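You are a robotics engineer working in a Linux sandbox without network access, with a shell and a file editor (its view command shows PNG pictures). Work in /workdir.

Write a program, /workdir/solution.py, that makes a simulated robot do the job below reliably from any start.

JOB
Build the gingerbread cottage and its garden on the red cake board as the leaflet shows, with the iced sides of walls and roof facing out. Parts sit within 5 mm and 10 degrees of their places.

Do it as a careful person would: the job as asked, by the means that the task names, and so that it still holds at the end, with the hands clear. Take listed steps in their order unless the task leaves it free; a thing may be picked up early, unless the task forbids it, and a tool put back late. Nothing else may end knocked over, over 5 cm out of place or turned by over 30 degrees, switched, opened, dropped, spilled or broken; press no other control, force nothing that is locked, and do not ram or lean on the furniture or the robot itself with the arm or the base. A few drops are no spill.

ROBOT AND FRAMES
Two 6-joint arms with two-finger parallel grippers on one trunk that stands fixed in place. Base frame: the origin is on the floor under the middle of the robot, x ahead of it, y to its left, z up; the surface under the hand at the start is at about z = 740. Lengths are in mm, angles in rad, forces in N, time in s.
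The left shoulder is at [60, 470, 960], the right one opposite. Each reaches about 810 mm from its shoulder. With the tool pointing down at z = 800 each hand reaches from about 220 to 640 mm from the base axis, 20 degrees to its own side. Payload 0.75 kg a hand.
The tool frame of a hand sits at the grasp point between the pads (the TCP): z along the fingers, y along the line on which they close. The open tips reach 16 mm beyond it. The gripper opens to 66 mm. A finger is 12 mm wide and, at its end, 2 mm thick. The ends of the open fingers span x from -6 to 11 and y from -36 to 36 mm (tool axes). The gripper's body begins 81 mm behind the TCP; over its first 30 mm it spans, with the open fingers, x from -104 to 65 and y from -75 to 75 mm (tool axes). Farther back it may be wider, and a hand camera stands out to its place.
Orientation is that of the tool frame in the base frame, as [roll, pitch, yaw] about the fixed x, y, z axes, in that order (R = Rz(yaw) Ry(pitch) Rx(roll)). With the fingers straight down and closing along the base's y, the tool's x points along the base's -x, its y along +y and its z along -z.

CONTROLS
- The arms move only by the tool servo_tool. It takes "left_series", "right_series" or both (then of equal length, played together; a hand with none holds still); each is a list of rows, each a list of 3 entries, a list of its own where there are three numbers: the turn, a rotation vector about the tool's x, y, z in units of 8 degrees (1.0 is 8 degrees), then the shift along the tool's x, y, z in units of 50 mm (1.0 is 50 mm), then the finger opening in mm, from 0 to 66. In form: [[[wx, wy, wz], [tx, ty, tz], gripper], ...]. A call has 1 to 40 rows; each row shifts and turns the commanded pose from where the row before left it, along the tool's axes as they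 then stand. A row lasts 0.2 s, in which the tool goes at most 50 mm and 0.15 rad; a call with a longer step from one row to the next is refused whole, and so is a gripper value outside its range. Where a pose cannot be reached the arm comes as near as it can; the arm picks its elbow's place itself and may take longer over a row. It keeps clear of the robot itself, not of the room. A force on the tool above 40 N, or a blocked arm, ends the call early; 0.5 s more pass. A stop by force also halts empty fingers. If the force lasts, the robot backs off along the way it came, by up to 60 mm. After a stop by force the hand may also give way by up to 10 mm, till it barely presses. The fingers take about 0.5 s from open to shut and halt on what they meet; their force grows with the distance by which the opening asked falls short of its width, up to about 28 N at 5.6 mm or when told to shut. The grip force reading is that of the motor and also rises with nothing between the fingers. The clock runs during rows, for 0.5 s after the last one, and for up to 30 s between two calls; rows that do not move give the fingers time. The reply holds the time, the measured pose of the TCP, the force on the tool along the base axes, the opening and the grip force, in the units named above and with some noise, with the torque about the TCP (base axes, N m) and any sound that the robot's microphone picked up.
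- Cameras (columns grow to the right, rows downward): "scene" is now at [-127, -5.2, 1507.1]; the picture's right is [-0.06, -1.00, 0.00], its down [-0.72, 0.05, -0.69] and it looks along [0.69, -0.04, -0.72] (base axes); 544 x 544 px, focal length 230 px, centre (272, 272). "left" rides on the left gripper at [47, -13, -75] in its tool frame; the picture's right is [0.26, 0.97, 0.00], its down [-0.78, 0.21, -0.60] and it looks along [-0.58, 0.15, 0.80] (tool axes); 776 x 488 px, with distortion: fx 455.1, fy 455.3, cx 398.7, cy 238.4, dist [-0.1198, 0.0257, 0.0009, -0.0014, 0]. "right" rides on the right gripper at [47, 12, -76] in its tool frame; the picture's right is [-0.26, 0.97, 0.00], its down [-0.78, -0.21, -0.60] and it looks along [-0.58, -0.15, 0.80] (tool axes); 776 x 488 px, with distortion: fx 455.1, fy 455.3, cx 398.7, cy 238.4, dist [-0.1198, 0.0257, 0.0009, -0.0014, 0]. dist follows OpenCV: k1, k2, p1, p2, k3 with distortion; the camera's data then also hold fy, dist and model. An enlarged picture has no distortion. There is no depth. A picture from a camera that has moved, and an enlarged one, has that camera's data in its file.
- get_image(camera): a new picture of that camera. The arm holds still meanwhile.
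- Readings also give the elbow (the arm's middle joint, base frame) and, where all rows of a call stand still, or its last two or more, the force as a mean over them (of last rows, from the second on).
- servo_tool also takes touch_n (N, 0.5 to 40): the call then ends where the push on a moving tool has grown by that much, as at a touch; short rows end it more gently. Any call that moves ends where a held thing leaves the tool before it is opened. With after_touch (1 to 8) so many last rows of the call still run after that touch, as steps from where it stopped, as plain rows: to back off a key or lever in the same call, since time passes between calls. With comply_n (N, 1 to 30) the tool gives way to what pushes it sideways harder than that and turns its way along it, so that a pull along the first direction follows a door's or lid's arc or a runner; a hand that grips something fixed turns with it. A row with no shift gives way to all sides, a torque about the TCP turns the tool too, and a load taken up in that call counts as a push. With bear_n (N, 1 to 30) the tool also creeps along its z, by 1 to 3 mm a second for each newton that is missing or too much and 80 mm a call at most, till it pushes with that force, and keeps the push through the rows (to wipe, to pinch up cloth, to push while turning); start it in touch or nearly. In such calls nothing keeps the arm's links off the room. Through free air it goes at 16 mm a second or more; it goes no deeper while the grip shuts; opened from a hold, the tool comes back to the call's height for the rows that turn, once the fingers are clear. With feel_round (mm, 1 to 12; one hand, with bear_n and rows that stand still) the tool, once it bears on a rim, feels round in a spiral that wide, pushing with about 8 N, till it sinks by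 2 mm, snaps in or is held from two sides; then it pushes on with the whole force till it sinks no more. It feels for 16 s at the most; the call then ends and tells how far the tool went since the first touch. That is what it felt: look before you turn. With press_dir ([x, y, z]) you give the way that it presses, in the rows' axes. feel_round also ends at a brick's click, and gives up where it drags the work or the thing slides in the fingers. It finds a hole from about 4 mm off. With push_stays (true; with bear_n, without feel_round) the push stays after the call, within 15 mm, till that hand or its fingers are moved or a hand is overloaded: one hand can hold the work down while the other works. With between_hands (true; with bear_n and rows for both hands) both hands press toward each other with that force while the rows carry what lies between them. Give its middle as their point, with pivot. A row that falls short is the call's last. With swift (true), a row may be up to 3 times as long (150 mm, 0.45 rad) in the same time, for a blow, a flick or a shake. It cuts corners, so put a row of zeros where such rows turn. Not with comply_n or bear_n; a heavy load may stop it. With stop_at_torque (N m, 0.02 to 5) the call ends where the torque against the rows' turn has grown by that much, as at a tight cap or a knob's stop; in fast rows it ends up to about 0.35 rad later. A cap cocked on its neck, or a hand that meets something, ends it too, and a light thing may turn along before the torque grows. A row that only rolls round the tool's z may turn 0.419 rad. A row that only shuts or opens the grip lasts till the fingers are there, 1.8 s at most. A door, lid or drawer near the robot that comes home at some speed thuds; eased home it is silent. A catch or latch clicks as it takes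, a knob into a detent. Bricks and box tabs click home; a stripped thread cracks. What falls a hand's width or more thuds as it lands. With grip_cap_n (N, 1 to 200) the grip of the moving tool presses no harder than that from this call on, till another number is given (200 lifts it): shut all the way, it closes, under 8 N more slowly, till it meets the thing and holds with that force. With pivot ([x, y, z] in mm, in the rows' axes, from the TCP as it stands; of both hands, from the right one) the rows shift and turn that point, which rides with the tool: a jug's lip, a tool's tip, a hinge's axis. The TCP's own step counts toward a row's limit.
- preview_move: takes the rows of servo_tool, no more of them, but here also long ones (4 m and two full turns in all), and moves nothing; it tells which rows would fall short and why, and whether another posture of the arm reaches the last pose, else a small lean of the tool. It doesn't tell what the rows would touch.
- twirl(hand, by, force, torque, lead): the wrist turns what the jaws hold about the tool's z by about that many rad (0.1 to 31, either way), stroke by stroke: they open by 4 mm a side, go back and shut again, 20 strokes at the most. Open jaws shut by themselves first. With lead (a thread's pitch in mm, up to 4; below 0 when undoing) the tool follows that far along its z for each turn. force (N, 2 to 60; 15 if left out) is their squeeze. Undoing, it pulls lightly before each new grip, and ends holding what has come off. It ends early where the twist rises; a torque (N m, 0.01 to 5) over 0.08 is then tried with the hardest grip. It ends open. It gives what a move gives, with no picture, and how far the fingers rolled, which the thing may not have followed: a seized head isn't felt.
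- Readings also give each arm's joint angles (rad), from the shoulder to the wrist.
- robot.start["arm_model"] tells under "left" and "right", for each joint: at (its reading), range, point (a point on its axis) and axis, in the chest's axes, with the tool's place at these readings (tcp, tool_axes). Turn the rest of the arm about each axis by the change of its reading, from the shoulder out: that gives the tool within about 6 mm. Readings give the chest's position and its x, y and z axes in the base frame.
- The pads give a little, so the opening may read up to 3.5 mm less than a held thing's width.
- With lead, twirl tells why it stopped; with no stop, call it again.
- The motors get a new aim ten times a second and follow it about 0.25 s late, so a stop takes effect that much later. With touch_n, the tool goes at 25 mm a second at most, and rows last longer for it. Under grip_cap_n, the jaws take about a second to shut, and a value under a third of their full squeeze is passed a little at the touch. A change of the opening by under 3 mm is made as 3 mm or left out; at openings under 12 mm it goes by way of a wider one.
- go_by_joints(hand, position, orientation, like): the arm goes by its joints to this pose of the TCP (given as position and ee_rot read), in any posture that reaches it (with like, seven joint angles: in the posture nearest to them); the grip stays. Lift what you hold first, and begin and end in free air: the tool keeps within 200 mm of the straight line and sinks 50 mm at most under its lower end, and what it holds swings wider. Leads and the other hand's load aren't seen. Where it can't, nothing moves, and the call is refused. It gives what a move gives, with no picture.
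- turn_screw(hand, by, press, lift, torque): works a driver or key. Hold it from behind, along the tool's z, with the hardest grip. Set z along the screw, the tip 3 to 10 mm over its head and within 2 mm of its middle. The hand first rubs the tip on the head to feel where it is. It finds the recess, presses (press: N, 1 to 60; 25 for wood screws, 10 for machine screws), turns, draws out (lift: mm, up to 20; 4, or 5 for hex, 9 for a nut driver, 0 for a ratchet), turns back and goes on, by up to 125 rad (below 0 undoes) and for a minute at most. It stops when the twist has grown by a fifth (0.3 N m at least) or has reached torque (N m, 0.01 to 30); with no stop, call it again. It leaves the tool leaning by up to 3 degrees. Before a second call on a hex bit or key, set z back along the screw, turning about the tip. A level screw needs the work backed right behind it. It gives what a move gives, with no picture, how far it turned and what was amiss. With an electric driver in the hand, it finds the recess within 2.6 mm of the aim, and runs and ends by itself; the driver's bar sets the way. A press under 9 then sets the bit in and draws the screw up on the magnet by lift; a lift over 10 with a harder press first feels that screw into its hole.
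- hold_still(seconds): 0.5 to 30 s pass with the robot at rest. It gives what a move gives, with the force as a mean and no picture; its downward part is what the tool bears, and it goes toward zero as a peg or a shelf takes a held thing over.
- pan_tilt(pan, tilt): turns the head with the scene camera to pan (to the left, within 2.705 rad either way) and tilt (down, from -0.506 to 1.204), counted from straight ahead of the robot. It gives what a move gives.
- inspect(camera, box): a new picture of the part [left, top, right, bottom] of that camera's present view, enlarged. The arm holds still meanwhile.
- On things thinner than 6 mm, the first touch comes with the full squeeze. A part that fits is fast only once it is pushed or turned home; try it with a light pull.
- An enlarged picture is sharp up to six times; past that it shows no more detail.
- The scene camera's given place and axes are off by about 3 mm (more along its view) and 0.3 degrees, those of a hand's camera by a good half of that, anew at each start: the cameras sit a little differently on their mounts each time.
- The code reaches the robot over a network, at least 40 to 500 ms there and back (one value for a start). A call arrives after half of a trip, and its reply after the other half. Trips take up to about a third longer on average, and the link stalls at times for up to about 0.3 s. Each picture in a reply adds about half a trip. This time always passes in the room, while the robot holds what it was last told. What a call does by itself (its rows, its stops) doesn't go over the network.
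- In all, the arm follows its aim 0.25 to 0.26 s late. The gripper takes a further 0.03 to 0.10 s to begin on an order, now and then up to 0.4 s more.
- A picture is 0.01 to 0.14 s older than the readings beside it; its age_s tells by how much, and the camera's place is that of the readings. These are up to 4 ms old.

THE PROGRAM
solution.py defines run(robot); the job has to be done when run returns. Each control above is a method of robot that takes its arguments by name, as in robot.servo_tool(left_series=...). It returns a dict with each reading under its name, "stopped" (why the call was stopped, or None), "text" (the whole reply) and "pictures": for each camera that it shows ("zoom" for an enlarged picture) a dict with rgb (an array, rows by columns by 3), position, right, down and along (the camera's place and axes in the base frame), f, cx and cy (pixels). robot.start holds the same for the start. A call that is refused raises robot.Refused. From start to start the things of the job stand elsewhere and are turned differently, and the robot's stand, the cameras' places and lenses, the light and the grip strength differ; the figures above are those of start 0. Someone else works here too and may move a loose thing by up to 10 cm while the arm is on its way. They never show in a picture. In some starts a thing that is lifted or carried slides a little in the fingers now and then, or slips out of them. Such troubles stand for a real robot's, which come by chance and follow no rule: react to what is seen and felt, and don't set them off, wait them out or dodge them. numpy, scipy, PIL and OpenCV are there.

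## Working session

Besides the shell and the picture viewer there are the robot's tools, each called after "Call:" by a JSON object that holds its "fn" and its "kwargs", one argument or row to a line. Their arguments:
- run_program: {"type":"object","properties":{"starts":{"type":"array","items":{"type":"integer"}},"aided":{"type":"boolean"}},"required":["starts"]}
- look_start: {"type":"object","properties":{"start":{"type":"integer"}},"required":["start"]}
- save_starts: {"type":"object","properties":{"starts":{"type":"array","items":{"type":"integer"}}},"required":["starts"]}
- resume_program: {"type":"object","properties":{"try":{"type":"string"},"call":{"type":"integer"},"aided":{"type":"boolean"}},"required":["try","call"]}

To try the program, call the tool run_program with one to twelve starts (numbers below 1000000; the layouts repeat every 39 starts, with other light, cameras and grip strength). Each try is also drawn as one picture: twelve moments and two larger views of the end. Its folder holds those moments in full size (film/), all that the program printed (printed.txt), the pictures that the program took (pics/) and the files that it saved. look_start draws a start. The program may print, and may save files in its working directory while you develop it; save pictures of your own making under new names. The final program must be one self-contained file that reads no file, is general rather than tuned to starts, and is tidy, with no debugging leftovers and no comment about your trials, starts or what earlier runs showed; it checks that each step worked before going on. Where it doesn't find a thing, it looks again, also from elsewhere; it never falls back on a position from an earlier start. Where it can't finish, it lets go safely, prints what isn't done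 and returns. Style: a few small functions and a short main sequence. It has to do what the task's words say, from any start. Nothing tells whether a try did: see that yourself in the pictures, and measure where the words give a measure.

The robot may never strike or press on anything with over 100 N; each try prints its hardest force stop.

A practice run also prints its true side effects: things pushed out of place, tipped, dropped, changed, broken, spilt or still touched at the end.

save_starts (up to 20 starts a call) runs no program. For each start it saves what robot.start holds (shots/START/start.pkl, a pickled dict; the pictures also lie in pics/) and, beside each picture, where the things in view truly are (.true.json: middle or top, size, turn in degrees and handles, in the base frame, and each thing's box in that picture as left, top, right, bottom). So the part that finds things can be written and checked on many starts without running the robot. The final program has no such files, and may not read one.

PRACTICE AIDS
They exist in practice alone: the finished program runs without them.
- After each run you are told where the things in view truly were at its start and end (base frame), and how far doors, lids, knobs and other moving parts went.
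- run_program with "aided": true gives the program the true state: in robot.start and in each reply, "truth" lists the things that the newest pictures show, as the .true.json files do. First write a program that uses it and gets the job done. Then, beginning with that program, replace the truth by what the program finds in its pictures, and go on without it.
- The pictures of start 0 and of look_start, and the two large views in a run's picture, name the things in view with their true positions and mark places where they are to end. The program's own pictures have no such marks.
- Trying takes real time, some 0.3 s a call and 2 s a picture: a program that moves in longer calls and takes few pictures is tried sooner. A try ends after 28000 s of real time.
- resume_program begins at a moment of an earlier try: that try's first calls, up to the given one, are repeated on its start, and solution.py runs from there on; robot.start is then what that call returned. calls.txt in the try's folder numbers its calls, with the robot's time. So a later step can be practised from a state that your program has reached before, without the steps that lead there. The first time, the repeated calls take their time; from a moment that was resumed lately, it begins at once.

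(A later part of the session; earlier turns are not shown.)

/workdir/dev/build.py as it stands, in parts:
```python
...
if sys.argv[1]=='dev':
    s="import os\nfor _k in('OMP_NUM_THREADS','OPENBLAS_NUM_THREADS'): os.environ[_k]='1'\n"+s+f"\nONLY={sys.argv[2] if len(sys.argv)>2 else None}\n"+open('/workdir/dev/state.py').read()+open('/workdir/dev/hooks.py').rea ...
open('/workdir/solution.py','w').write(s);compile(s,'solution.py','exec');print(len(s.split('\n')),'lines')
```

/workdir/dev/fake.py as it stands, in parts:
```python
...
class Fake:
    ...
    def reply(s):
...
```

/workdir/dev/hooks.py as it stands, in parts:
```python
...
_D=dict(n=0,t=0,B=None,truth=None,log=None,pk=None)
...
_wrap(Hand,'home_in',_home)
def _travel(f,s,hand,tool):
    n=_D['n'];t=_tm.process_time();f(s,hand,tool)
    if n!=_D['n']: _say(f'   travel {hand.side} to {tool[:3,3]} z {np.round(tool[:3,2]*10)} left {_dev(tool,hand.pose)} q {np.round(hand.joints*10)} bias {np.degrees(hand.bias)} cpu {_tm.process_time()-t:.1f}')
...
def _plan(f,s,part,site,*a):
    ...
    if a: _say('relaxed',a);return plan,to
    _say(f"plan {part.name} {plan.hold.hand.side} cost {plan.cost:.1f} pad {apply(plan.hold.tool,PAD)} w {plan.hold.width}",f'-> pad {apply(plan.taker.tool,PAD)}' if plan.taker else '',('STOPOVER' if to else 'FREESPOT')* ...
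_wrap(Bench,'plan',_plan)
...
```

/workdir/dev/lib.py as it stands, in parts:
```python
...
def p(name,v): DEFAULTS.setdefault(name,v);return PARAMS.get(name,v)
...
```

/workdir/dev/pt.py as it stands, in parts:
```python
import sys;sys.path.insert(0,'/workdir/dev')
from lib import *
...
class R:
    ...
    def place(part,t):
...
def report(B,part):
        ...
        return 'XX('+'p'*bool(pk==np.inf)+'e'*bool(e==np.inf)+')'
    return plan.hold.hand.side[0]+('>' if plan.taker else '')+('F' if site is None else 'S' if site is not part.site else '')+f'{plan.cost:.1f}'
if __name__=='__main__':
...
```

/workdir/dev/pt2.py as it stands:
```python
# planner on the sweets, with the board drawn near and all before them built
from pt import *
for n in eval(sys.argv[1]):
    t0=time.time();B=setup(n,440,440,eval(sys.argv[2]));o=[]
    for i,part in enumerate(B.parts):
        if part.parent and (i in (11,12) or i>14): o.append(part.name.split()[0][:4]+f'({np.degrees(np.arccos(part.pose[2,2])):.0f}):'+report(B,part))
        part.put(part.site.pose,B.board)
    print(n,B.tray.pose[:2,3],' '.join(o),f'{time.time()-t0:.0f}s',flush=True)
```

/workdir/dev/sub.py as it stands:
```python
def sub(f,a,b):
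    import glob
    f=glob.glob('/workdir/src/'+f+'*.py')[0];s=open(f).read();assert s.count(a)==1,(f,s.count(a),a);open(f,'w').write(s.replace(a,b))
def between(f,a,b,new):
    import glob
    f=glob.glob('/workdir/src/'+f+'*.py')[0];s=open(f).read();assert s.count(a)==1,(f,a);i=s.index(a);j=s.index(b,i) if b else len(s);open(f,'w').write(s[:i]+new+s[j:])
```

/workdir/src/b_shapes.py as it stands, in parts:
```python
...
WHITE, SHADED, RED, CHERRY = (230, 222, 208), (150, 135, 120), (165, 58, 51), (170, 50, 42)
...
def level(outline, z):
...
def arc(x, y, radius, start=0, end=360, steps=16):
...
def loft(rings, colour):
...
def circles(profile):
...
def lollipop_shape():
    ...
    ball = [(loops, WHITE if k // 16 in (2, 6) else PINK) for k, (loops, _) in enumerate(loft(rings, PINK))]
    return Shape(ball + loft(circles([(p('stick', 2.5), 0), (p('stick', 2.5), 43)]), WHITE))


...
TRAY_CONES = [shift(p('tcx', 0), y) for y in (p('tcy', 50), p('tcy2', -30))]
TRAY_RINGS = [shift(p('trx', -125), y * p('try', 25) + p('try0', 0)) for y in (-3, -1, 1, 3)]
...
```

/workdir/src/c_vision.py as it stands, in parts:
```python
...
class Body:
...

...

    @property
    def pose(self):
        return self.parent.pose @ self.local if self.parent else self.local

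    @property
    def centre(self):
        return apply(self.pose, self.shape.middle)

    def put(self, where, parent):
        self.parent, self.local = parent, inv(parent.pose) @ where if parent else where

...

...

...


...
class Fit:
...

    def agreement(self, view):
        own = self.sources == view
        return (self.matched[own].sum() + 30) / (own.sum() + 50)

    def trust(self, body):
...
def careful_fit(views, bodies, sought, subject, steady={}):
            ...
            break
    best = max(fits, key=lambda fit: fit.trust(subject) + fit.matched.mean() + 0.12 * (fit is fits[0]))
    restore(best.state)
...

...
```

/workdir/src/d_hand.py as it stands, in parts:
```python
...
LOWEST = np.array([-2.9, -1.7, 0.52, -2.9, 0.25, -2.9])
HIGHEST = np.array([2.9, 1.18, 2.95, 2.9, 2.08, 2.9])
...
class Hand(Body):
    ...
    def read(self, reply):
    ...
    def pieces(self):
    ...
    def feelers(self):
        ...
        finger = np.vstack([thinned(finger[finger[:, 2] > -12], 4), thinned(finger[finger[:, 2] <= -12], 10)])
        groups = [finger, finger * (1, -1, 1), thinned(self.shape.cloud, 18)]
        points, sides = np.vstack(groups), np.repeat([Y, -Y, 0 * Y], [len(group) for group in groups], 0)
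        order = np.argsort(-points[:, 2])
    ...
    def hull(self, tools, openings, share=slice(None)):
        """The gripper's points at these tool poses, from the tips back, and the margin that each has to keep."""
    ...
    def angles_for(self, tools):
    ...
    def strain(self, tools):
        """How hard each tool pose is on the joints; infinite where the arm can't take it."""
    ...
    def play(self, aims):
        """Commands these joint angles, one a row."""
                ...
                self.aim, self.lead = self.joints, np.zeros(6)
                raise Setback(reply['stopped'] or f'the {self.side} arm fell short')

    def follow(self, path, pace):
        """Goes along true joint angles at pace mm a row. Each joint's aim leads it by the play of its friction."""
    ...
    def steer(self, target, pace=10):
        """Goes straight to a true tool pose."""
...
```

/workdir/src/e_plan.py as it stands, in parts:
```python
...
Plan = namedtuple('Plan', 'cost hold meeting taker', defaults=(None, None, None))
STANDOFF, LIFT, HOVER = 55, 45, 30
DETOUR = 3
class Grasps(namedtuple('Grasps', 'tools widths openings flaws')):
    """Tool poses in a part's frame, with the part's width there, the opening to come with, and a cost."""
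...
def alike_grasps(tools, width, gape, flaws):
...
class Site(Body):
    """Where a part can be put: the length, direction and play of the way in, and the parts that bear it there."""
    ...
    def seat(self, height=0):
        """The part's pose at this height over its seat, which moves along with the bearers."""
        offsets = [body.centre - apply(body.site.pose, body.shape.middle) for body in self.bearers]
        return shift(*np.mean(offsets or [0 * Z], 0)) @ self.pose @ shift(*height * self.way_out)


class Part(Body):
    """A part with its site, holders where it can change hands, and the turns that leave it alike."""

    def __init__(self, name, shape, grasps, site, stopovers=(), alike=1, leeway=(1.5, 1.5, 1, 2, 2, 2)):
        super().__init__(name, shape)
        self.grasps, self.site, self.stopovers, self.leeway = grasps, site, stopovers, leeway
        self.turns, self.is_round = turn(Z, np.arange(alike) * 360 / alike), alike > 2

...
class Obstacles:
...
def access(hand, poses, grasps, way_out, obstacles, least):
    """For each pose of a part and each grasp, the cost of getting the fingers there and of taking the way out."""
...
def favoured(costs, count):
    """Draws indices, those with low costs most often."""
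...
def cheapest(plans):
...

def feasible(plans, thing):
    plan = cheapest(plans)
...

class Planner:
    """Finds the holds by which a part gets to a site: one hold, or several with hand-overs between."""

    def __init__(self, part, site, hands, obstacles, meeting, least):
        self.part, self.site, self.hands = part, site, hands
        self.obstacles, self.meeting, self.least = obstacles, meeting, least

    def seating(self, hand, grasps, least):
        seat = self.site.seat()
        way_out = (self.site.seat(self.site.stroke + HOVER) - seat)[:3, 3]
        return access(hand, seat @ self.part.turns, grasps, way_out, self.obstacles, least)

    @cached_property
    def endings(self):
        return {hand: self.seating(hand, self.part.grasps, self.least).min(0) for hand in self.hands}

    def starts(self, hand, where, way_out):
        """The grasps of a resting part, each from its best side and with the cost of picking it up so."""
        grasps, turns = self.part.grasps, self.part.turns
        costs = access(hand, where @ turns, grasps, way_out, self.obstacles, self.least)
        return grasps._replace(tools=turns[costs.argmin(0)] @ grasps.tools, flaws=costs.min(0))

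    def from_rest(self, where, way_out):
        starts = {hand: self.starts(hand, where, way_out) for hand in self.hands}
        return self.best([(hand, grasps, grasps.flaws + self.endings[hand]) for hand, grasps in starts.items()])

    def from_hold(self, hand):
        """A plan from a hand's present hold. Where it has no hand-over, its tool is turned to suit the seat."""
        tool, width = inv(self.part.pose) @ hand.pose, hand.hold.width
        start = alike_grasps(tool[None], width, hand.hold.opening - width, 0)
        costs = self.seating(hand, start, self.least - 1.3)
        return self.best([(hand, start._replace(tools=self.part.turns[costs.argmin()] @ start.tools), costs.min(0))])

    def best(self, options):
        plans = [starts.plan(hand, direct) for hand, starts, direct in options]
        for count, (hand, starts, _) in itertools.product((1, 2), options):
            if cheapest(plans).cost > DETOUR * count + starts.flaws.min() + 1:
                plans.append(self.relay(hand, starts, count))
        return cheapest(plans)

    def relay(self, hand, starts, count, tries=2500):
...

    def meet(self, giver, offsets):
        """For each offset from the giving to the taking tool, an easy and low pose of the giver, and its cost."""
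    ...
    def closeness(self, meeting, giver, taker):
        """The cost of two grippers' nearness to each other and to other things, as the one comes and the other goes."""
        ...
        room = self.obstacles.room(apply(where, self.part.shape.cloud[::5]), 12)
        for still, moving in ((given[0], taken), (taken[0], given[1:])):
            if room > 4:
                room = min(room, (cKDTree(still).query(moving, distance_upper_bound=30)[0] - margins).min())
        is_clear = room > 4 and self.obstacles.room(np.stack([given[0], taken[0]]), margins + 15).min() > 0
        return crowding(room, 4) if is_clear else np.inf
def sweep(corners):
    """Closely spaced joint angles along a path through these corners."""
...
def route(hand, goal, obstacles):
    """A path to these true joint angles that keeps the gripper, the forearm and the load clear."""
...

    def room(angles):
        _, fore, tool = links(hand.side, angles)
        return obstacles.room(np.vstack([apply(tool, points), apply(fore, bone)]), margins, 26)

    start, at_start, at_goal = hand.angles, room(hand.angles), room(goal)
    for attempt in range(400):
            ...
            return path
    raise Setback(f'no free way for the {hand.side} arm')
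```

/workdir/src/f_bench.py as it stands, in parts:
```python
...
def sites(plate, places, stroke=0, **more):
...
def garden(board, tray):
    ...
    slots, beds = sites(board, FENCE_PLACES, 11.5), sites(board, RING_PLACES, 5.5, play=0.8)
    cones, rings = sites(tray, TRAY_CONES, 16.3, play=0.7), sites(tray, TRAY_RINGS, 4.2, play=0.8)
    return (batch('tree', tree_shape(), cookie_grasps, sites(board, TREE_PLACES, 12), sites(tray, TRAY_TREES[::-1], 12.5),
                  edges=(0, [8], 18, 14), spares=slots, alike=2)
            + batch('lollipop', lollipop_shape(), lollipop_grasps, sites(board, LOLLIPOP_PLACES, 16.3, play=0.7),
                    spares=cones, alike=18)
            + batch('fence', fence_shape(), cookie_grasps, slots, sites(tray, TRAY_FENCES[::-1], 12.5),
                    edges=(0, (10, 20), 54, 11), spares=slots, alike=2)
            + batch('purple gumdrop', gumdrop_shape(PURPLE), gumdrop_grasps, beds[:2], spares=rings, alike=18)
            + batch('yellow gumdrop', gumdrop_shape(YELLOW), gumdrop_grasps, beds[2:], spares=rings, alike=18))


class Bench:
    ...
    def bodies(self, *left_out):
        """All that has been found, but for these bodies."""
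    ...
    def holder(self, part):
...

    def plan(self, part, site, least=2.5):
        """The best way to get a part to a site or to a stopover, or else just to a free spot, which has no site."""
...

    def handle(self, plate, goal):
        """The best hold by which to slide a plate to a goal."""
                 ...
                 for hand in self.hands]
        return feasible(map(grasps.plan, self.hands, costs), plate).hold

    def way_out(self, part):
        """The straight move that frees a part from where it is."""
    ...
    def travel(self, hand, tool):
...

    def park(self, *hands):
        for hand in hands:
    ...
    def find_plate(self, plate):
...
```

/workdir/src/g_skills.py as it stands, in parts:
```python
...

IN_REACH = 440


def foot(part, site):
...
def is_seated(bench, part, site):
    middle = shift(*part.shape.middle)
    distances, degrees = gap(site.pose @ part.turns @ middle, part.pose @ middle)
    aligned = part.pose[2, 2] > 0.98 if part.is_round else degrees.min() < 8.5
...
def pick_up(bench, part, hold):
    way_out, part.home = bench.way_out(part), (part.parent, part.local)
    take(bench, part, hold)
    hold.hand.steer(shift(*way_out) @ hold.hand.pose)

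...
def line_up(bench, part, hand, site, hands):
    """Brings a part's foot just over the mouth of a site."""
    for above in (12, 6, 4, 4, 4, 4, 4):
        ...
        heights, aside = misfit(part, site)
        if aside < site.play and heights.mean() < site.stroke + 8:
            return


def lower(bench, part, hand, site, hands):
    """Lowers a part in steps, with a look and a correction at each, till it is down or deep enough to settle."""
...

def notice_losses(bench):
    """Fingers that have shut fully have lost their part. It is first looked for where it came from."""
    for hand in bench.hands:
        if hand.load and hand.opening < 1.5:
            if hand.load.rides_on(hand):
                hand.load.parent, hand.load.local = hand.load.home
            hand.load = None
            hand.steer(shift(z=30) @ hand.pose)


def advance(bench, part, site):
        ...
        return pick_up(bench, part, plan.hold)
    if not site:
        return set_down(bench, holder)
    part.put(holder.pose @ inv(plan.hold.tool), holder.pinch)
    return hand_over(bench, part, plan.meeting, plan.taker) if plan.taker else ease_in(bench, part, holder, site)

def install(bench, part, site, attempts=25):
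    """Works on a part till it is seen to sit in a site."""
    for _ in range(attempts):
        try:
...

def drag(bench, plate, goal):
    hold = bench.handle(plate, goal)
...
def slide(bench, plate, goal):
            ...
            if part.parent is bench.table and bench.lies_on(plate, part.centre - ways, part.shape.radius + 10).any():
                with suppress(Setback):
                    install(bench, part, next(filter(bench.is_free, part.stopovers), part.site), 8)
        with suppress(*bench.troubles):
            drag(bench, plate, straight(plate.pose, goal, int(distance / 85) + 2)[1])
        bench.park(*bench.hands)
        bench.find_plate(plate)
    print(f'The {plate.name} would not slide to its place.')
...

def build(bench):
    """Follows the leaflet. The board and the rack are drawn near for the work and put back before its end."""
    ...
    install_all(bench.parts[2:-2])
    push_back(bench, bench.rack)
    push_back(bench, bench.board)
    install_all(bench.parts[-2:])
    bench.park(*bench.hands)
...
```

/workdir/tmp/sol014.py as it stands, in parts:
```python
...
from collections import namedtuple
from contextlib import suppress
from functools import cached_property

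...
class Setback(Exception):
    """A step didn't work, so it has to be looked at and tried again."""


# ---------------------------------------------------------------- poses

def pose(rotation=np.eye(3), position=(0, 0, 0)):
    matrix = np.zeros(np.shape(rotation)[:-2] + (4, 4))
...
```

View /workdir/tmp/a.png

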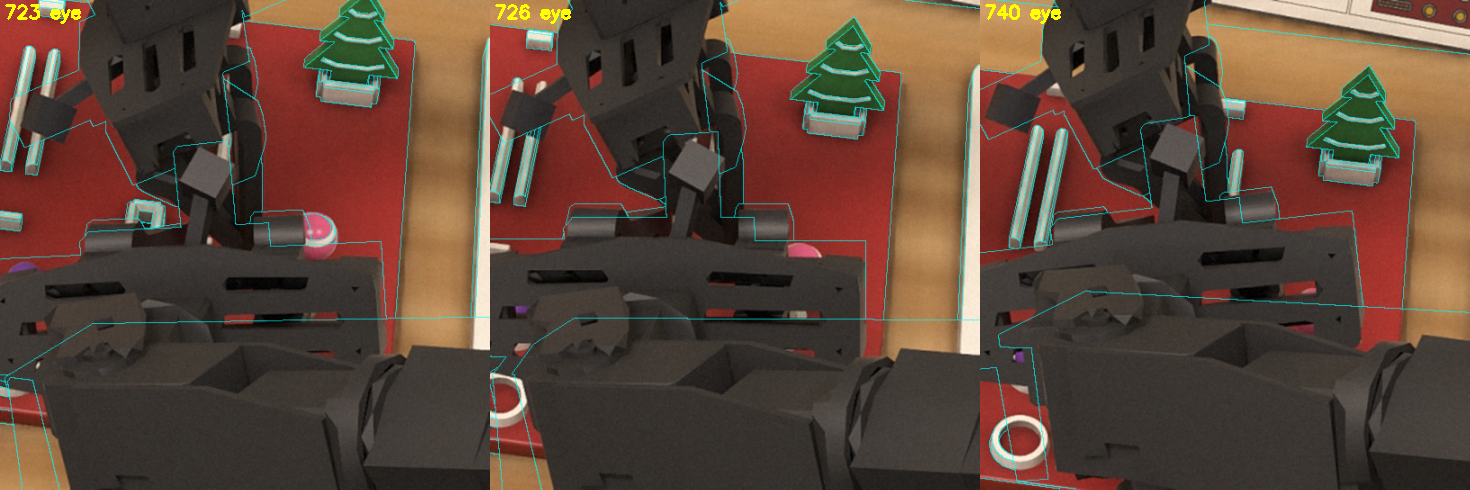

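```bash
cd /workdir && cat > tmp/ed.py <<'EOF'
import sys;sys.path.insert(0,'/workdir/dev')
from sub import *
sub('a','''    """A step didn't work, so it has to be looked at and tried again."""
''','''    """A step didn't work, so it has to be looked at and tried again."""


class Shortfall(Setback):
    """An arm didn't get all the way."""
''')
sub('b',"loft(circles([(p('stick', 2.5), 0), (p('stick', 2.5), 43)]), WHITE))","loft(circles([(0.8, 0), (2, 1), (2.5, 2.5), (2.5, 43)]), WHITE))")
sub('c',"fit.trust(subject) + fit.matched.mean() + 0.12","fit.trust(subject) + fit.agreement(*views) + 0.12")
sub('c',"""    def agreement(self, view):
        own = self.sources == view
""","""    def agreement(self, *views):
        own = np.any([self.sources == view for view in views], 0)
""")
sub('d',"""                raise Setback(reply['stopped'] or f'the {self.side} arm fell short')
""","""                raise Setback(reply['stopped']) if reply['stopped'] else Shortfall(f'the {self.side} arm fell short')
""")
sub('d',"""        groups = [finger, finger * (1, -1, 1), thinned(self.shape.cloud, 18)]
""","""        groups = [finger, finger * (1, -1, 1), thinned(self.shape.cloud, 18), thinned(self.shape.edges[:, 0], 8)]
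""")
sub('d',"np.repeat([Y, -Y, 0 * Y], [len","np.repeat([Y, -Y, 0 * Y, 0 * Y], [len")
sub('d',"""    def follow(self, path, pace):""",'''    @property
    def sag(self):
        """How far the aim is ahead of the joints, beyond their friction."""
        return self.aim - self.joints - self.lead

    def unwind(self, sag):
        """Stops pressing: takes the aim back to the sag that the arm had in free air."""
        self.play(np.linspace(self.aim, self.joints + self.lead + sag, 4)[1:])

    def follow(self, path, pace):''')
sub('e',"""    def __init__(self, name, shape, grasps, site, stopovers=(), alike=1, leeway=(1.5, 1.5, 1, 2, 2, 2)):
        super().__init__(name, shape)
        self.grasps, self.site, self.stopovers, self.leeway = grasps, site, stopovers, leeway
""","""    def __init__(self, name, shape, grasps, site, stopovers=(), rests=(), alike=1, leeway=(1.5, 1.5, 1, 2, 2, 2)):
        super().__init__(name, shape)
        self.grasps, self.site, self.stopovers, self.rests, self.leeway = grasps, site, stopovers, rests, leeway
""")
sub('e','''"""A part with its site, holders where it can change hands, and the turns that leave it alike."""''',
'''"""A part with its site, holders and bare resting poses in which to grasp it anew, and the turns that leave it alike."""''')
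between('e',"class Planner:","    def meet(self",'''class Planner:
    """Finds the holds by which a part gets to a site. Cookies may change hands on the way; sweets are too small."""

    def __init__(self, part, hands, obstacles, meeting, least):
        self.part, self.hands, self.obstacles, self.meeting, self.least = part, hands, obstacles, meeting, least
        self.at = cache(lambda site: self.starts(site.seat(), site.exit()))

    def starts(self, where, way_out):
        """Each hand's grasps of the part in a pose, each from its best side and with the cost of holding it so."""
        grasps, turns = self.part.grasps, self.part.turns
        costs = {hand: access(hand, where @ turns, grasps, way_out, self.obstacles, self.least) for hand in self.hands}
        return {hand: grasps._replace(tools=turns[cost.argmin(0)] @ grasps.tools, flaws=cost.min(0))
                for hand, cost in costs.items()}

    def from_rest(self, starts, site):
        return self.best(site, [(hand, grasps, grasps.flaws + self.at(site)[hand].flaws) for hand, grasps in starts.items()])

    def from_hold(self, hand, site):
        """A plan from a hand's present hold. Where it has no hand-over, its tool is turned to suit the seat."""
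        tool, width, turns = inv(self.part.pose) @ hand.pose, hand.hold.width, self.part.turns
        start = alike_grasps(tool[None], width, hand.hold.opening - width, 0)
        costs = access(hand, site.seat() @ turns, start, site.exit(), self.obstacles, self.least - 1.3)
        return self.best(site, [(hand, start._replace(tools=turns[costs.argmin()] @ start.tools), costs.min(0))])

    def onward(self, stop, site, stops):
        """The cost from a stopover to a site, for sweets perhaps by way of one more."""
        def cost(here, there):
            return DETOUR + self.from_rest(self.at(here), there).cost

        return min([cost(stop, site)] + [cost(stop, via) + cost(via, site) for via in stops if self.part.is_round])

    def best(self, site, options):
        plans = [starts.plan(hand, direct) for hand, starts, direct in options]
        for count, (hand, starts, _) in itertools.product((1, 2), options):
            if cheapest(plans).cost > DETOUR * count + starts.flaws.min() + 1 and not self.part.is_round:
                plans.append(self.relay(hand, starts, site, count))
        return cheapest(plans)

    def relay(self, hand, starts, site, count, tries=2500):
        """The best of many random chains of holds with this many hand-overs."""
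        grasps, hands, best = self.part.grasps, [hand, hand.other, hand][:count + 1], Plan(np.inf)
        stages = [starts] + [grasps] * (count - 1) + [self.at(site)[hands[-1]]]
        if not all(np.isfinite(stage.flaws).any() for stage in stages):
            return best
        for k, stage in enumerate(stages):
            picks = favoured(stage.flaws, tries)
            stages[k] = Grasps(*(column[picks] for column in stage))
            stages[k].tools[:] = RANDOM.choice(self.part.turns if k else [np.eye(4)], tries) @ stages[k].tools
        meetings, strains = zip(*[self.meet(hands[k], inv(stages[k].tools) @ stages[k + 1].tools) for k in range(count)])
        costs = DETOUR * count + sum(strains) + sum(stage.flaws for stage in stages)
        for n in np.argsort(costs)[:700]:
            if costs[n] + 0.3 >= best.cost:
                break
            holds = [stage.hold(hand, n) for stage, hand in zip(stages, hands)]
            cost = costs[n] + sum(self.closeness(meetings[k][n], *holds[k:k + 2]) for k in range(count))
            best = cheapest([best, Plan(cost, holds[0], meetings[0][n], holds[1])])
        return best

''')
sub('e',"""        for still, moving in ((given[0], taken), (taken[0], given[1:])):
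            if room > 4:
                room = min(room, (cKDTree(still).query(moving, distance_upper_bound=30)[0] - margins).min())
""","""        for hold, still, moving in ((giver, given[0], taken), (taker, taken[0], given)):
            if room > 4:
                solid = np.vstack([still, apply(where @ hold.tool, hold.hand.shape.cloud)])
                distances, _ = cKDTree(solid, balanced_tree=False).query(moving, distance_upper_bound=30)
                room = min(room, (distances - margins).min())
""")
sub('e',"""        return shift(*np.mean(offsets or [0 * Z], 0)) @ self.pose @ shift(*height * self.way_out)
""",'''        return shift(*np.mean(offsets or [0 * Z], 0)) @ self.pose @ shift(*height * self.way_out)

    def exit(self):
        """The straight move that takes a part from its seat to well over it."""
        return self.pose[:3, :3] @ self.way_out * (self.stroke + HOVER)
''')
sub('a',"from functools import cached_property","from functools import cache, cached_property")
between('e',"    start, at_start, at_goal = hand.angles","    raise Setback(f'no free way",'''    def escape(angles):
        """Short steps away from the other hand, till there is room."""
        trials = joints_for(hand.side, pose(position=15 * unit(RANDOM.normal(size=(40, 3)))) @ tool_pose(hand.side, angles))
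        best = max([angles, *trials[np.isfinite(trials).all(1)]], key=lambda trial: room(trial, other_hand))
        return [angles] + (escape(best) if min(room(best, other_hand) - 1, 20) > room(angles, other_hand) else [])

    start, at_start, at_goal = hand.angles, room(hand.angles), room(goal)
    other_hand = Obstacles(hand.other.pieces())
    ends = escape(start), escape(goal)
    for attempt in range(400):
        leaving, coming = ends if attempt % 2 == 0 or attempt < 60 else ([start], [goal])
        lifts = RANDOM.uniform(0, min(0.05 * attempt, 0.7), (2, 1)) * np.eye(6)[1]
        vias = [leaving[-1], coming[-1]] - lifts + RANDOM.normal(size=(2, 6)) * (attempt > 12) * RANDOM.uniform(0, 0.3)
        path = sweep([*leaving, *vias.clip(np.minimum(LOWEST, goal), np.maximum(HIGHEST, goal)), *coming[::-1]])
        steps = np.arange(len(path))
        need = np.minimum(at_start - 4 + 2 * steps, at_goal - 4 + 2 * steps[::-1]).clip(max=25 - attempt / 30)
        if all(room(path[k]) >= need[k] for k in RANDOM.permutation(steps)):
            return path
''')
sub('e',"""    def room(angles):
        _, fore, tool = links(hand.side, angles)
        return obstacles.room(""","""    def room(angles, among=obstacles):
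        _, fore, tool = links(hand.side, angles)
        return among.room(""")
between('f',"    def plan(self, part, site","    def handle(self",'''    def clearings(self, part, obstacles):
        """Sites on the barest spot of the tray, one for each pose in which a part can rest there."""
        spots = level(list(itertools.product(range(-110, 111, 10), range(-90, 91, 10))), 0)
        tall = obstacles.tree.data[obstacles.tree.data[:, 2] > TABLE + PLATE + 6]
        rooms, _ = cKDTree(tall[:, :2]).query(apply(self.tray.pose, spots)[:, :2])
        spot = spots[rooms.clip(max=part.shape.radius + 25).argmax()]
        return [Site(self.tray, shift(*spot) @ rest, 0, rest[2, :3], play=4) for rest in part.rests]

    def plan(self, part, site, least=2.5):
        """The best way to get a part to a site, or else to a stopover on the way there."""
        hand, obstacles = self.holder(part), Obstacles(self.bodies(part, *self.hands))
        planner = Planner(part, self.hands, obstacles, self.board.centre * (1, 0.5, 1) + (-65, 0, 50), least)
        leg = partial(planner.from_hold, hand) if hand else partial(planner.from_rest, planner.starts(part.pose, way_out(part)))
        stops = [*filter(self.is_free, part.stopovers), *self.clearings(part, obstacles)]
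        plan, end = leg(site), site
        total = plan.cost
        for stop in stops:
            if total > DETOUR + (1 if part.is_round else 4) and (first := leg(stop)).cost < total:
                cost = first.cost + planner.onward(stop, site, stops)
                if cost < total:
                    plan, end, total = first, stop, cost
        if np.isfinite(total):
            return plan, end
        if least < 0:
            raise Setback(f'no way to bring the {part.name} to its place')
        return self.plan(part, site, least - 1)

''')
sub('a',"import cache, cached_property","import cache, cached_property, partial")
between('f',"    def way_out(self, part):","    def park(",'''    def travel(self, hand, tool, attempts=3):
        goal = hand.angles_for(tool)
        try:
            if abs(goal - hand.angles).max() > 0.06:
                hand.follow(route(hand, goal, Obstacles(self.bodies(hand))), pace=38)
        except Shortfall:
            if attempts == 1:
                raise
            self.travel(hand, tool, attempts - 1)

''')
sub('f',"""        return feasible(map(grasps.plan, self.hands, costs), plate).hold
""","""        plan = cheapest(map(grasps.plan, self.hands, costs))
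        if not np.isfinite(plan.cost):
            raise Setback(f'no hold on the {plate.name}')
        return plan.hold
""")
between('e',"def feasible(","class Planner:",'''def way_out(part):
    """The straight move that frees a part from where it is."""
    return part.site.exit() if norm((part.pose - part.site.pose)[:3, 3]) < part.site.stroke + 5 else LIFT * Z


''')
sub('f',"""    cones, rings = sites(tray, TRAY_CONES, 16.3, play=0.7), sites(tray, TRAY_RINGS, 4.2, play=0.8)
""","""    cones, rings = sites(tray, TRAY_CONES, 16.3, play=0.7), sites(tray, TRAY_RINGS, 4.2, play=0.8)
    headings = turn(Z, np.arange(0, 360, 30))
    lollipop_rests = headings @ shift(20, 0, 10.4) @ turn(Y, 81) @ shift(z=-52.5)
    gumdrop_rests = [shift(), *headings @ shift(z=8.6) @ turn(Y, 92) @ shift(z=-10)]
""")
sub('f',"spares=cones, alike=18)","spares=cones, rests=lollipop_rests, alike=18)")
sub('f',"beds[:2], spares=rings, alike=18)","beds[:2], spares=rings,\n                    rests=gumdrop_rests, alike=18)")
sub('f',"beds[2:], spares=rings, alike=18)","beds[2:], spares=rings,\n                    rests=gumdrop_rests, alike=18)")
sub('g',"""    way_out, part.home = bench.way_out(part), (part.parent, part.local)
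    take(bench, part, hold)
    hold.hand.steer(shift(*way_out) @ hold.hand.pose)""","""    lift, part.home = way_out(part), (part.parent, part.local)
    take(bench, part, hold)
    hold.hand.steer(shift(*lift) @ hold.hand.pose)""")
sub('g',"""    if not site:
        return set_down(bench, holder)
""","")
sub('g',"""    middle = shift(*part.shape.middle)
    distances, degrees = gap(site""","""    middle = shift() if part.is_round else shift(*part.shape.middle)
    distances, degrees = gap(site""")
between('g',"def lower(","def notice_losses",'''def dip(bench, part, hand, site, hands):
    """Lines a stick up and dips it into its bore by the shoulder alone, so that it strays only along a known arc."""
    swing = np.eye(6)[1] / 1000
    rise = (tool_pose(hand.side, hand.angles - swing) @ inv(hand.pose) @ part.pose - part.pose)[:3, 3]
    mouth = Site(site.parent, site.local @ shift(z=site.stroke - 1.5), 1.5, unit(rise) @ site.pose[:3, :3], site.play)
    line_up(bench, part, hand, mouth, hands)
    hand.follow([hand.angles + swing * (misfit(part, mouth)[0].mean() + 4) / norm(rise)], pace=4)
    see(bench, part, hands)
    heights, aside = misfit(part, site)
    return heights.mean() < site.stroke - 1 and aside < 2.5


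def lower(bench, part, hand, site, hands):
    """Lowers a part in steps, with a look and a correction at each. Tells whether it got deep enough to settle."""
    (heights, aside), stalls = misfit(part, site), 0
    while (heights.mean() > 2 or heights.max() > 4.5) and stalls < 3 and aside < 4:
        before = heights.mean()
        height = max(before - (6 if stalls else 22), -1)
        hand.steer(tool_over(site, part, hand, height), pace=5)
        see(bench, part, hands)
        heights, aside = misfit(part, site)
        if heights.mean() > min(height + 4, before - 2):
            stalls += 3 if heights.mean() > site.stroke - 1.5 else 1
    return aside < 4 and heights.max() <= np.clip(0.55 * site.stroke, 4.5, 7)


def enter(bench, part, hand, site, hands):
    """Gets a held part from over a site down into it, and starts afresh where it catches."""
    sag, step = hand.sag, (bench, part, hand, site, hands)
    for _ in range(3):
        if (dip if site.play < 0.75 else line_up)(*step) and lower(*step):
            return
        hand.unwind(sag)
    raise Setback(f'the {part.name} has caught on its way in')


def ease_in(bench, part, hand, site):
    """Sets a held part into a site by sight and lets go."""
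    bench.travel(hand, site.seat(site.stroke + HOVER) @ inv(part.pose) @ hand.pose)
    hands = bench.watch(part, tool_over(site, part, hand, site.stroke / 2))
    try:
        see(bench, part, hands)
        enter(bench, part, hand, site, hands)
    except Setback:
        hand.steer(tool_over(site, part, hand, site.stroke + HOVER))
        raise
    part.put(part.pose, site.parent)
    let_go(hand)
    see(bench, part, hands)


def set_down(bench, hand):
    """Lays a held part as low as it will lie on a bare spot of the tray."""
    part, obstacles = hand.load, Obstacles(bench.bodies(hand))
    held, spots = inv(hand.pose) @ part.pose, bench.tray.centre + RANDOM.uniform(-90, 90, (8000, 3))
    tools, load = pose(Rotation.random(len(spots), RANDOM).as_matrix(), spots), apply(held, thinned(part.shape.cloud, 9))
    tools[:, 2, 3] += TABLE + PLATE + 2 - apply(tools, load)[..., 2].min(1)
    costs = hand.strain(tools) + hand.strain(shift(z=LIFT) @ tools) + apply(tools @ held, [part.shape.middle])[:, 0, 2] / 8
    for tool in tools[np.argsort(costs)[:np.isfinite(costs).sum()]]:
        if obstacles.room(apply(shift(z=6) @ tool, load), 0) > 6 and obstacles.room(*hand.hull(tool, hand.hold.opening)) > 1:
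            bench.travel(hand, shift(z=LIFT) @ tool)
            hand.steer(tool, pace=5)
            part.put(part.pose, bench.tray)
            return let_go(hand)


''')
sub('g','''    """Brings a part's foot just over the mouth of a site."""''','''    """Brings a part's foot just over the mouth of a site, and tells whether it is near enough to go on."""''')
sub('g',"""        if aside < site.play and heights.mean() < site.stroke + 8:
            return
""","""        if aside < site.play and heights.mean() < site.stroke + 8:
            break
    return aside < site.play + 2
""")
between('g',"def drag(","def build(",'''def drag(bench, plate, goal, lift):
    """Slides a plate by a handle, and bears its front up by the lift meanwhile."""
    hold = bench.handle(plate, goal)
    hand = hold.hand
    bench.park(hand.other)
    close_on(bench, plate, hold)
    start, sag, end = hand.pose, hand.sag, goal @ inv(plate.pose) @ hand.pose
    try:
        for tool in [start] * 3 * bool(lift) + list(straight(start, end, int(gap(start, end)[0] / 25) + 3)[1:]):
            hand.steer(shift(z=lift) @ tool, pace=6)
        hand.steer(end, pace=6)
        hand.unwind(sag)
    finally:
        plate.local = shift(*(hand.pose - start)[:2, 3]) @ plate.local
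        let_go(hand)


def clear_way(bench, plate, goal):
    """Puts up the loose parts that a plate would meet on its way to a goal."""
    ways = np.linspace(0, (goal - plate.pose)[:3, 3], 10)
    for part in bench.parts:
        if part.parent is bench.table and bench.lies_on(plate, part.centre - ways, part.shape.radius + 5).any():
            install(bench, part, next(filter(bench.is_free, part.stopovers), part.site))


def slide(bench, plate, goal, lift=0):
    """Slides a plate over the table to a goal."""
    for _ in range(6):
        with retrying(bench):
            bench.park(*bench.hands)
            bench.find_plate(plate)
            if gap(plate.pose, goal)[0] < 25:
                return
            clear_way(bench, plate, goal)
            drag(bench, plate, goal, lift)
    print(f'The {plate.name} would not slide to its place.')


def draw_near(bench, plate):
    slide(bench, plate, shift(min(IN_REACH - plate.pose[0, 3], 0)) @ plate.pose)


''')
sub('g',"""    push_back(bench, bench.rack)
    push_back(bench, bench.board)
""","""    slide(bench, bench.rack, bench.rack.site.pose, lift=RACK_FEET)
    slide(bench, bench.board, bench.board.site.pose)
""")
sub('g',"IN_REACH = 440\n","IN_REACH = 440\nRACK_FEET = 6\n")
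sub('g',"""        try:
            notice_losses(bench)
            bench.find(part)
            if is_seated(bench, part, site):
                return
            advance(bench, part, site)
        except bench.troubles as trouble:
            print(f'Trying again: {trouble}.')
""","""        with retrying(bench):
            notice_losses(bench)
            bench.find(part)
            if is_seated(bench, part, site):
                return
            advance(bench, part, site)
""")
sub('g',"def install(bench, part, site, attempts=25):",'''@contextmanager
def retrying(bench):
    try:
        yield
    except bench.troubles as trouble:
        print(f'Setback: {trouble}.')


def install(bench, part, site):''')
sub('g',"for _ in range(attempts):","for _ in range(25):")
sub('a',"from contextlib import suppress","from contextlib import contextmanager, suppress")
sub('g',"""        with suppress(Setback):
            bench.find(part)
""","""        with retrying(bench):
            bench.find(part)
""")
sub('g',"""    bench.park(*bench.hands)
    install_all(part for""","""    with retrying(bench):
        bench.park(*bench.hands)
    install_all(part for""")
EOF
python tmp/ed.py; python - <<'EOF'
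s=open('/workdir/dev/hooks.py').read()
s=s.replace("def _travel(f,s,hand,tool):\n    n=_D['n'];t=_tm.process_time();f(s,hand,tool)","def _travel(f,s,hand,tool,*a):\n    n=_D['n'];t=_tm.process_time();f(s,hand,tool,*a)")
s=s.replace("('STOPOVER' if to else 'FREESPOT')*(to is not site)","f'STOPOVER {to.pose[:3,3]} {to.pose[:3,2]}'*(to is not site)")
open('/workdir/dev/hooks.py','w').write(s)
s=open('/workdir/dev/pt.py').read()
s=s.replace("('F' if site is None else 'S' if site is not part.site else '')","(f'S{np.degrees(np.arccos(site.pose[2,2].clip(-1,1))):.0f}:' if site is not part.site else '')")
open('/workdir/dev/pt.py','w').write(s)
EOF
cd dev; (python pt2.py "[11,25,26,21,29,34,0,16]" None 2>&1 | grep -v "Warn\|if part" > ../tmp/o1 & python pt.py "[0,25,1,8,6,20,11,12,9]" "(440,440)" 2>&1 | cut -c1-135 > ../tmp/o2; wait); cat ../tmp/o1 ../tmp/o2
```

```text
11 [ 425.38 -425.  ] loll(101):rS81:2.4 loll(81):r0.6 purp(0):r0.7 46s
25 [ 525.38 -425.  ] loll(85):r1.1 loll(81):r1.8 purp(92):rS92:3.6 26s
26 [ 525.75 -280.11] loll(81):r0.6 loll(78):r0.6 purp(92):rS92:1.9 29s
21 [ 425.38 -225.  ] loll(81):r2.1 loll(81):r1.9 purp(92):rS92:0.4 27s
29 [ 525.38 -325.  ] loll(81):rS81:1.5 loll(81):r0.7 purp(153):rS92:1.7 42s
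34 [ 575.38 -375.  ] loll(98):rS81:1.8 loll(100):r0.8 purp(92):rS92:1.0 purp(0):r0.7 95s
0 [ 575.38 -375.  ] loll(104):r0.9 loll(81):rS81:1.0 purp(nan):r0.7 purp(0):r0.7 24s
16 [ 425.38 -425.  ] loll(81):rS81:2.2 loll(81):r0.9 purp(0):r0.7 19s
0 [440. -85.] side:r1.7 side:l>5.0 door:l1.1 wind:l>9.4 door:lS0:1.2 roof:r4.6 roof:l4.2 chim:l0.4 tree:r>7.3 tree:r4.4 tree:r1.8 loll:
25 [ 440. -135.] side:r0.8 side:l>5.9 door:l1.4 wind:l>5.4 door:lS0:1.2 roof:r4.2 roof:l>5.3 chim:l>8.4 tree:r>5.7 tree:r2.7 tree:r1.2 
1 [440. -85.] side:l1.9 side:l>4.8 door:l1.1 wind:l>9.3 door:lS0:1.2 roof:r4.6 roof:l4.2 chim:l0.2 tree:r>4.9 tree:r3.7 tree:r1.2 loll:
8 [440.  15.] side:l0.4 side:l1.4 door:l1.0 wind:l>5.3 door:l2.5 roof:l>5.1 roof:l4.2 chim:l0.1 tree:r>4.8 tree:r>4.9 tree:r1.2 loll:r1
6 [ 440. -135.] side:r0.8 side:l>5.1 door:l1.4 wind:l>6.0 door:lS0:1.2 roof:r4.2 roof:l>5.3 chim:l>4.3 tree:r>5.2 tree:r2.7 tree:r1.2 l
20 [440.  65.] side:l0.4 side:l0.7 door:l1.0 wind:l2.0 door:l2.9 roof:l4.5 roof:l4.2 chim:l0.1 tree:r>4.8 tree:r>4.6 tree:r1.2 loll:r2.
11 [ 435. -135.] side:r0.8 side:l>5.2 door:l1.4 wind:l>5.6 door:lS0:1.2 roof:r4.3 roof:l>5.5 chim:l1.3 tree:r>4.8 tree:r2.7 tree:r1.2 l
12 [435.  15.] side:l0.4 side:l1.3 door:l1.0 wind:l>4.7 door:l2.6 roof:l>5.3 roof:l4.2 chim:l0.1 tree:r>4.8 tree:r>5.0 tree:r1.2 loll:r
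9 [435.  65.] side:l0.4 side:l0.6 door:l1.0 wind:l1.4 door:l2.9 roof:l4.3 roof:l4.2 chim:l0.1 tree:r>4.7 tree:r>4.9 tree:r1.2 loll:r2.4
```

```bash
cd /workdir && ls && wc -l src/* && python dev/build.py dev None && wc -l solution.py
```

```text
dev
pics
runs
shots
solution.py
src
start0
tmp
  127 src/a_geometry.py
  293 src/b_shapes.py
  396 src/c_vision.py
  175 src/d_hand.py
  277 src/e_plan.py
  318 src/f_bench.py
  299 src/g_skills.py
 1885 total
2006 lines
2005 solution.py
```

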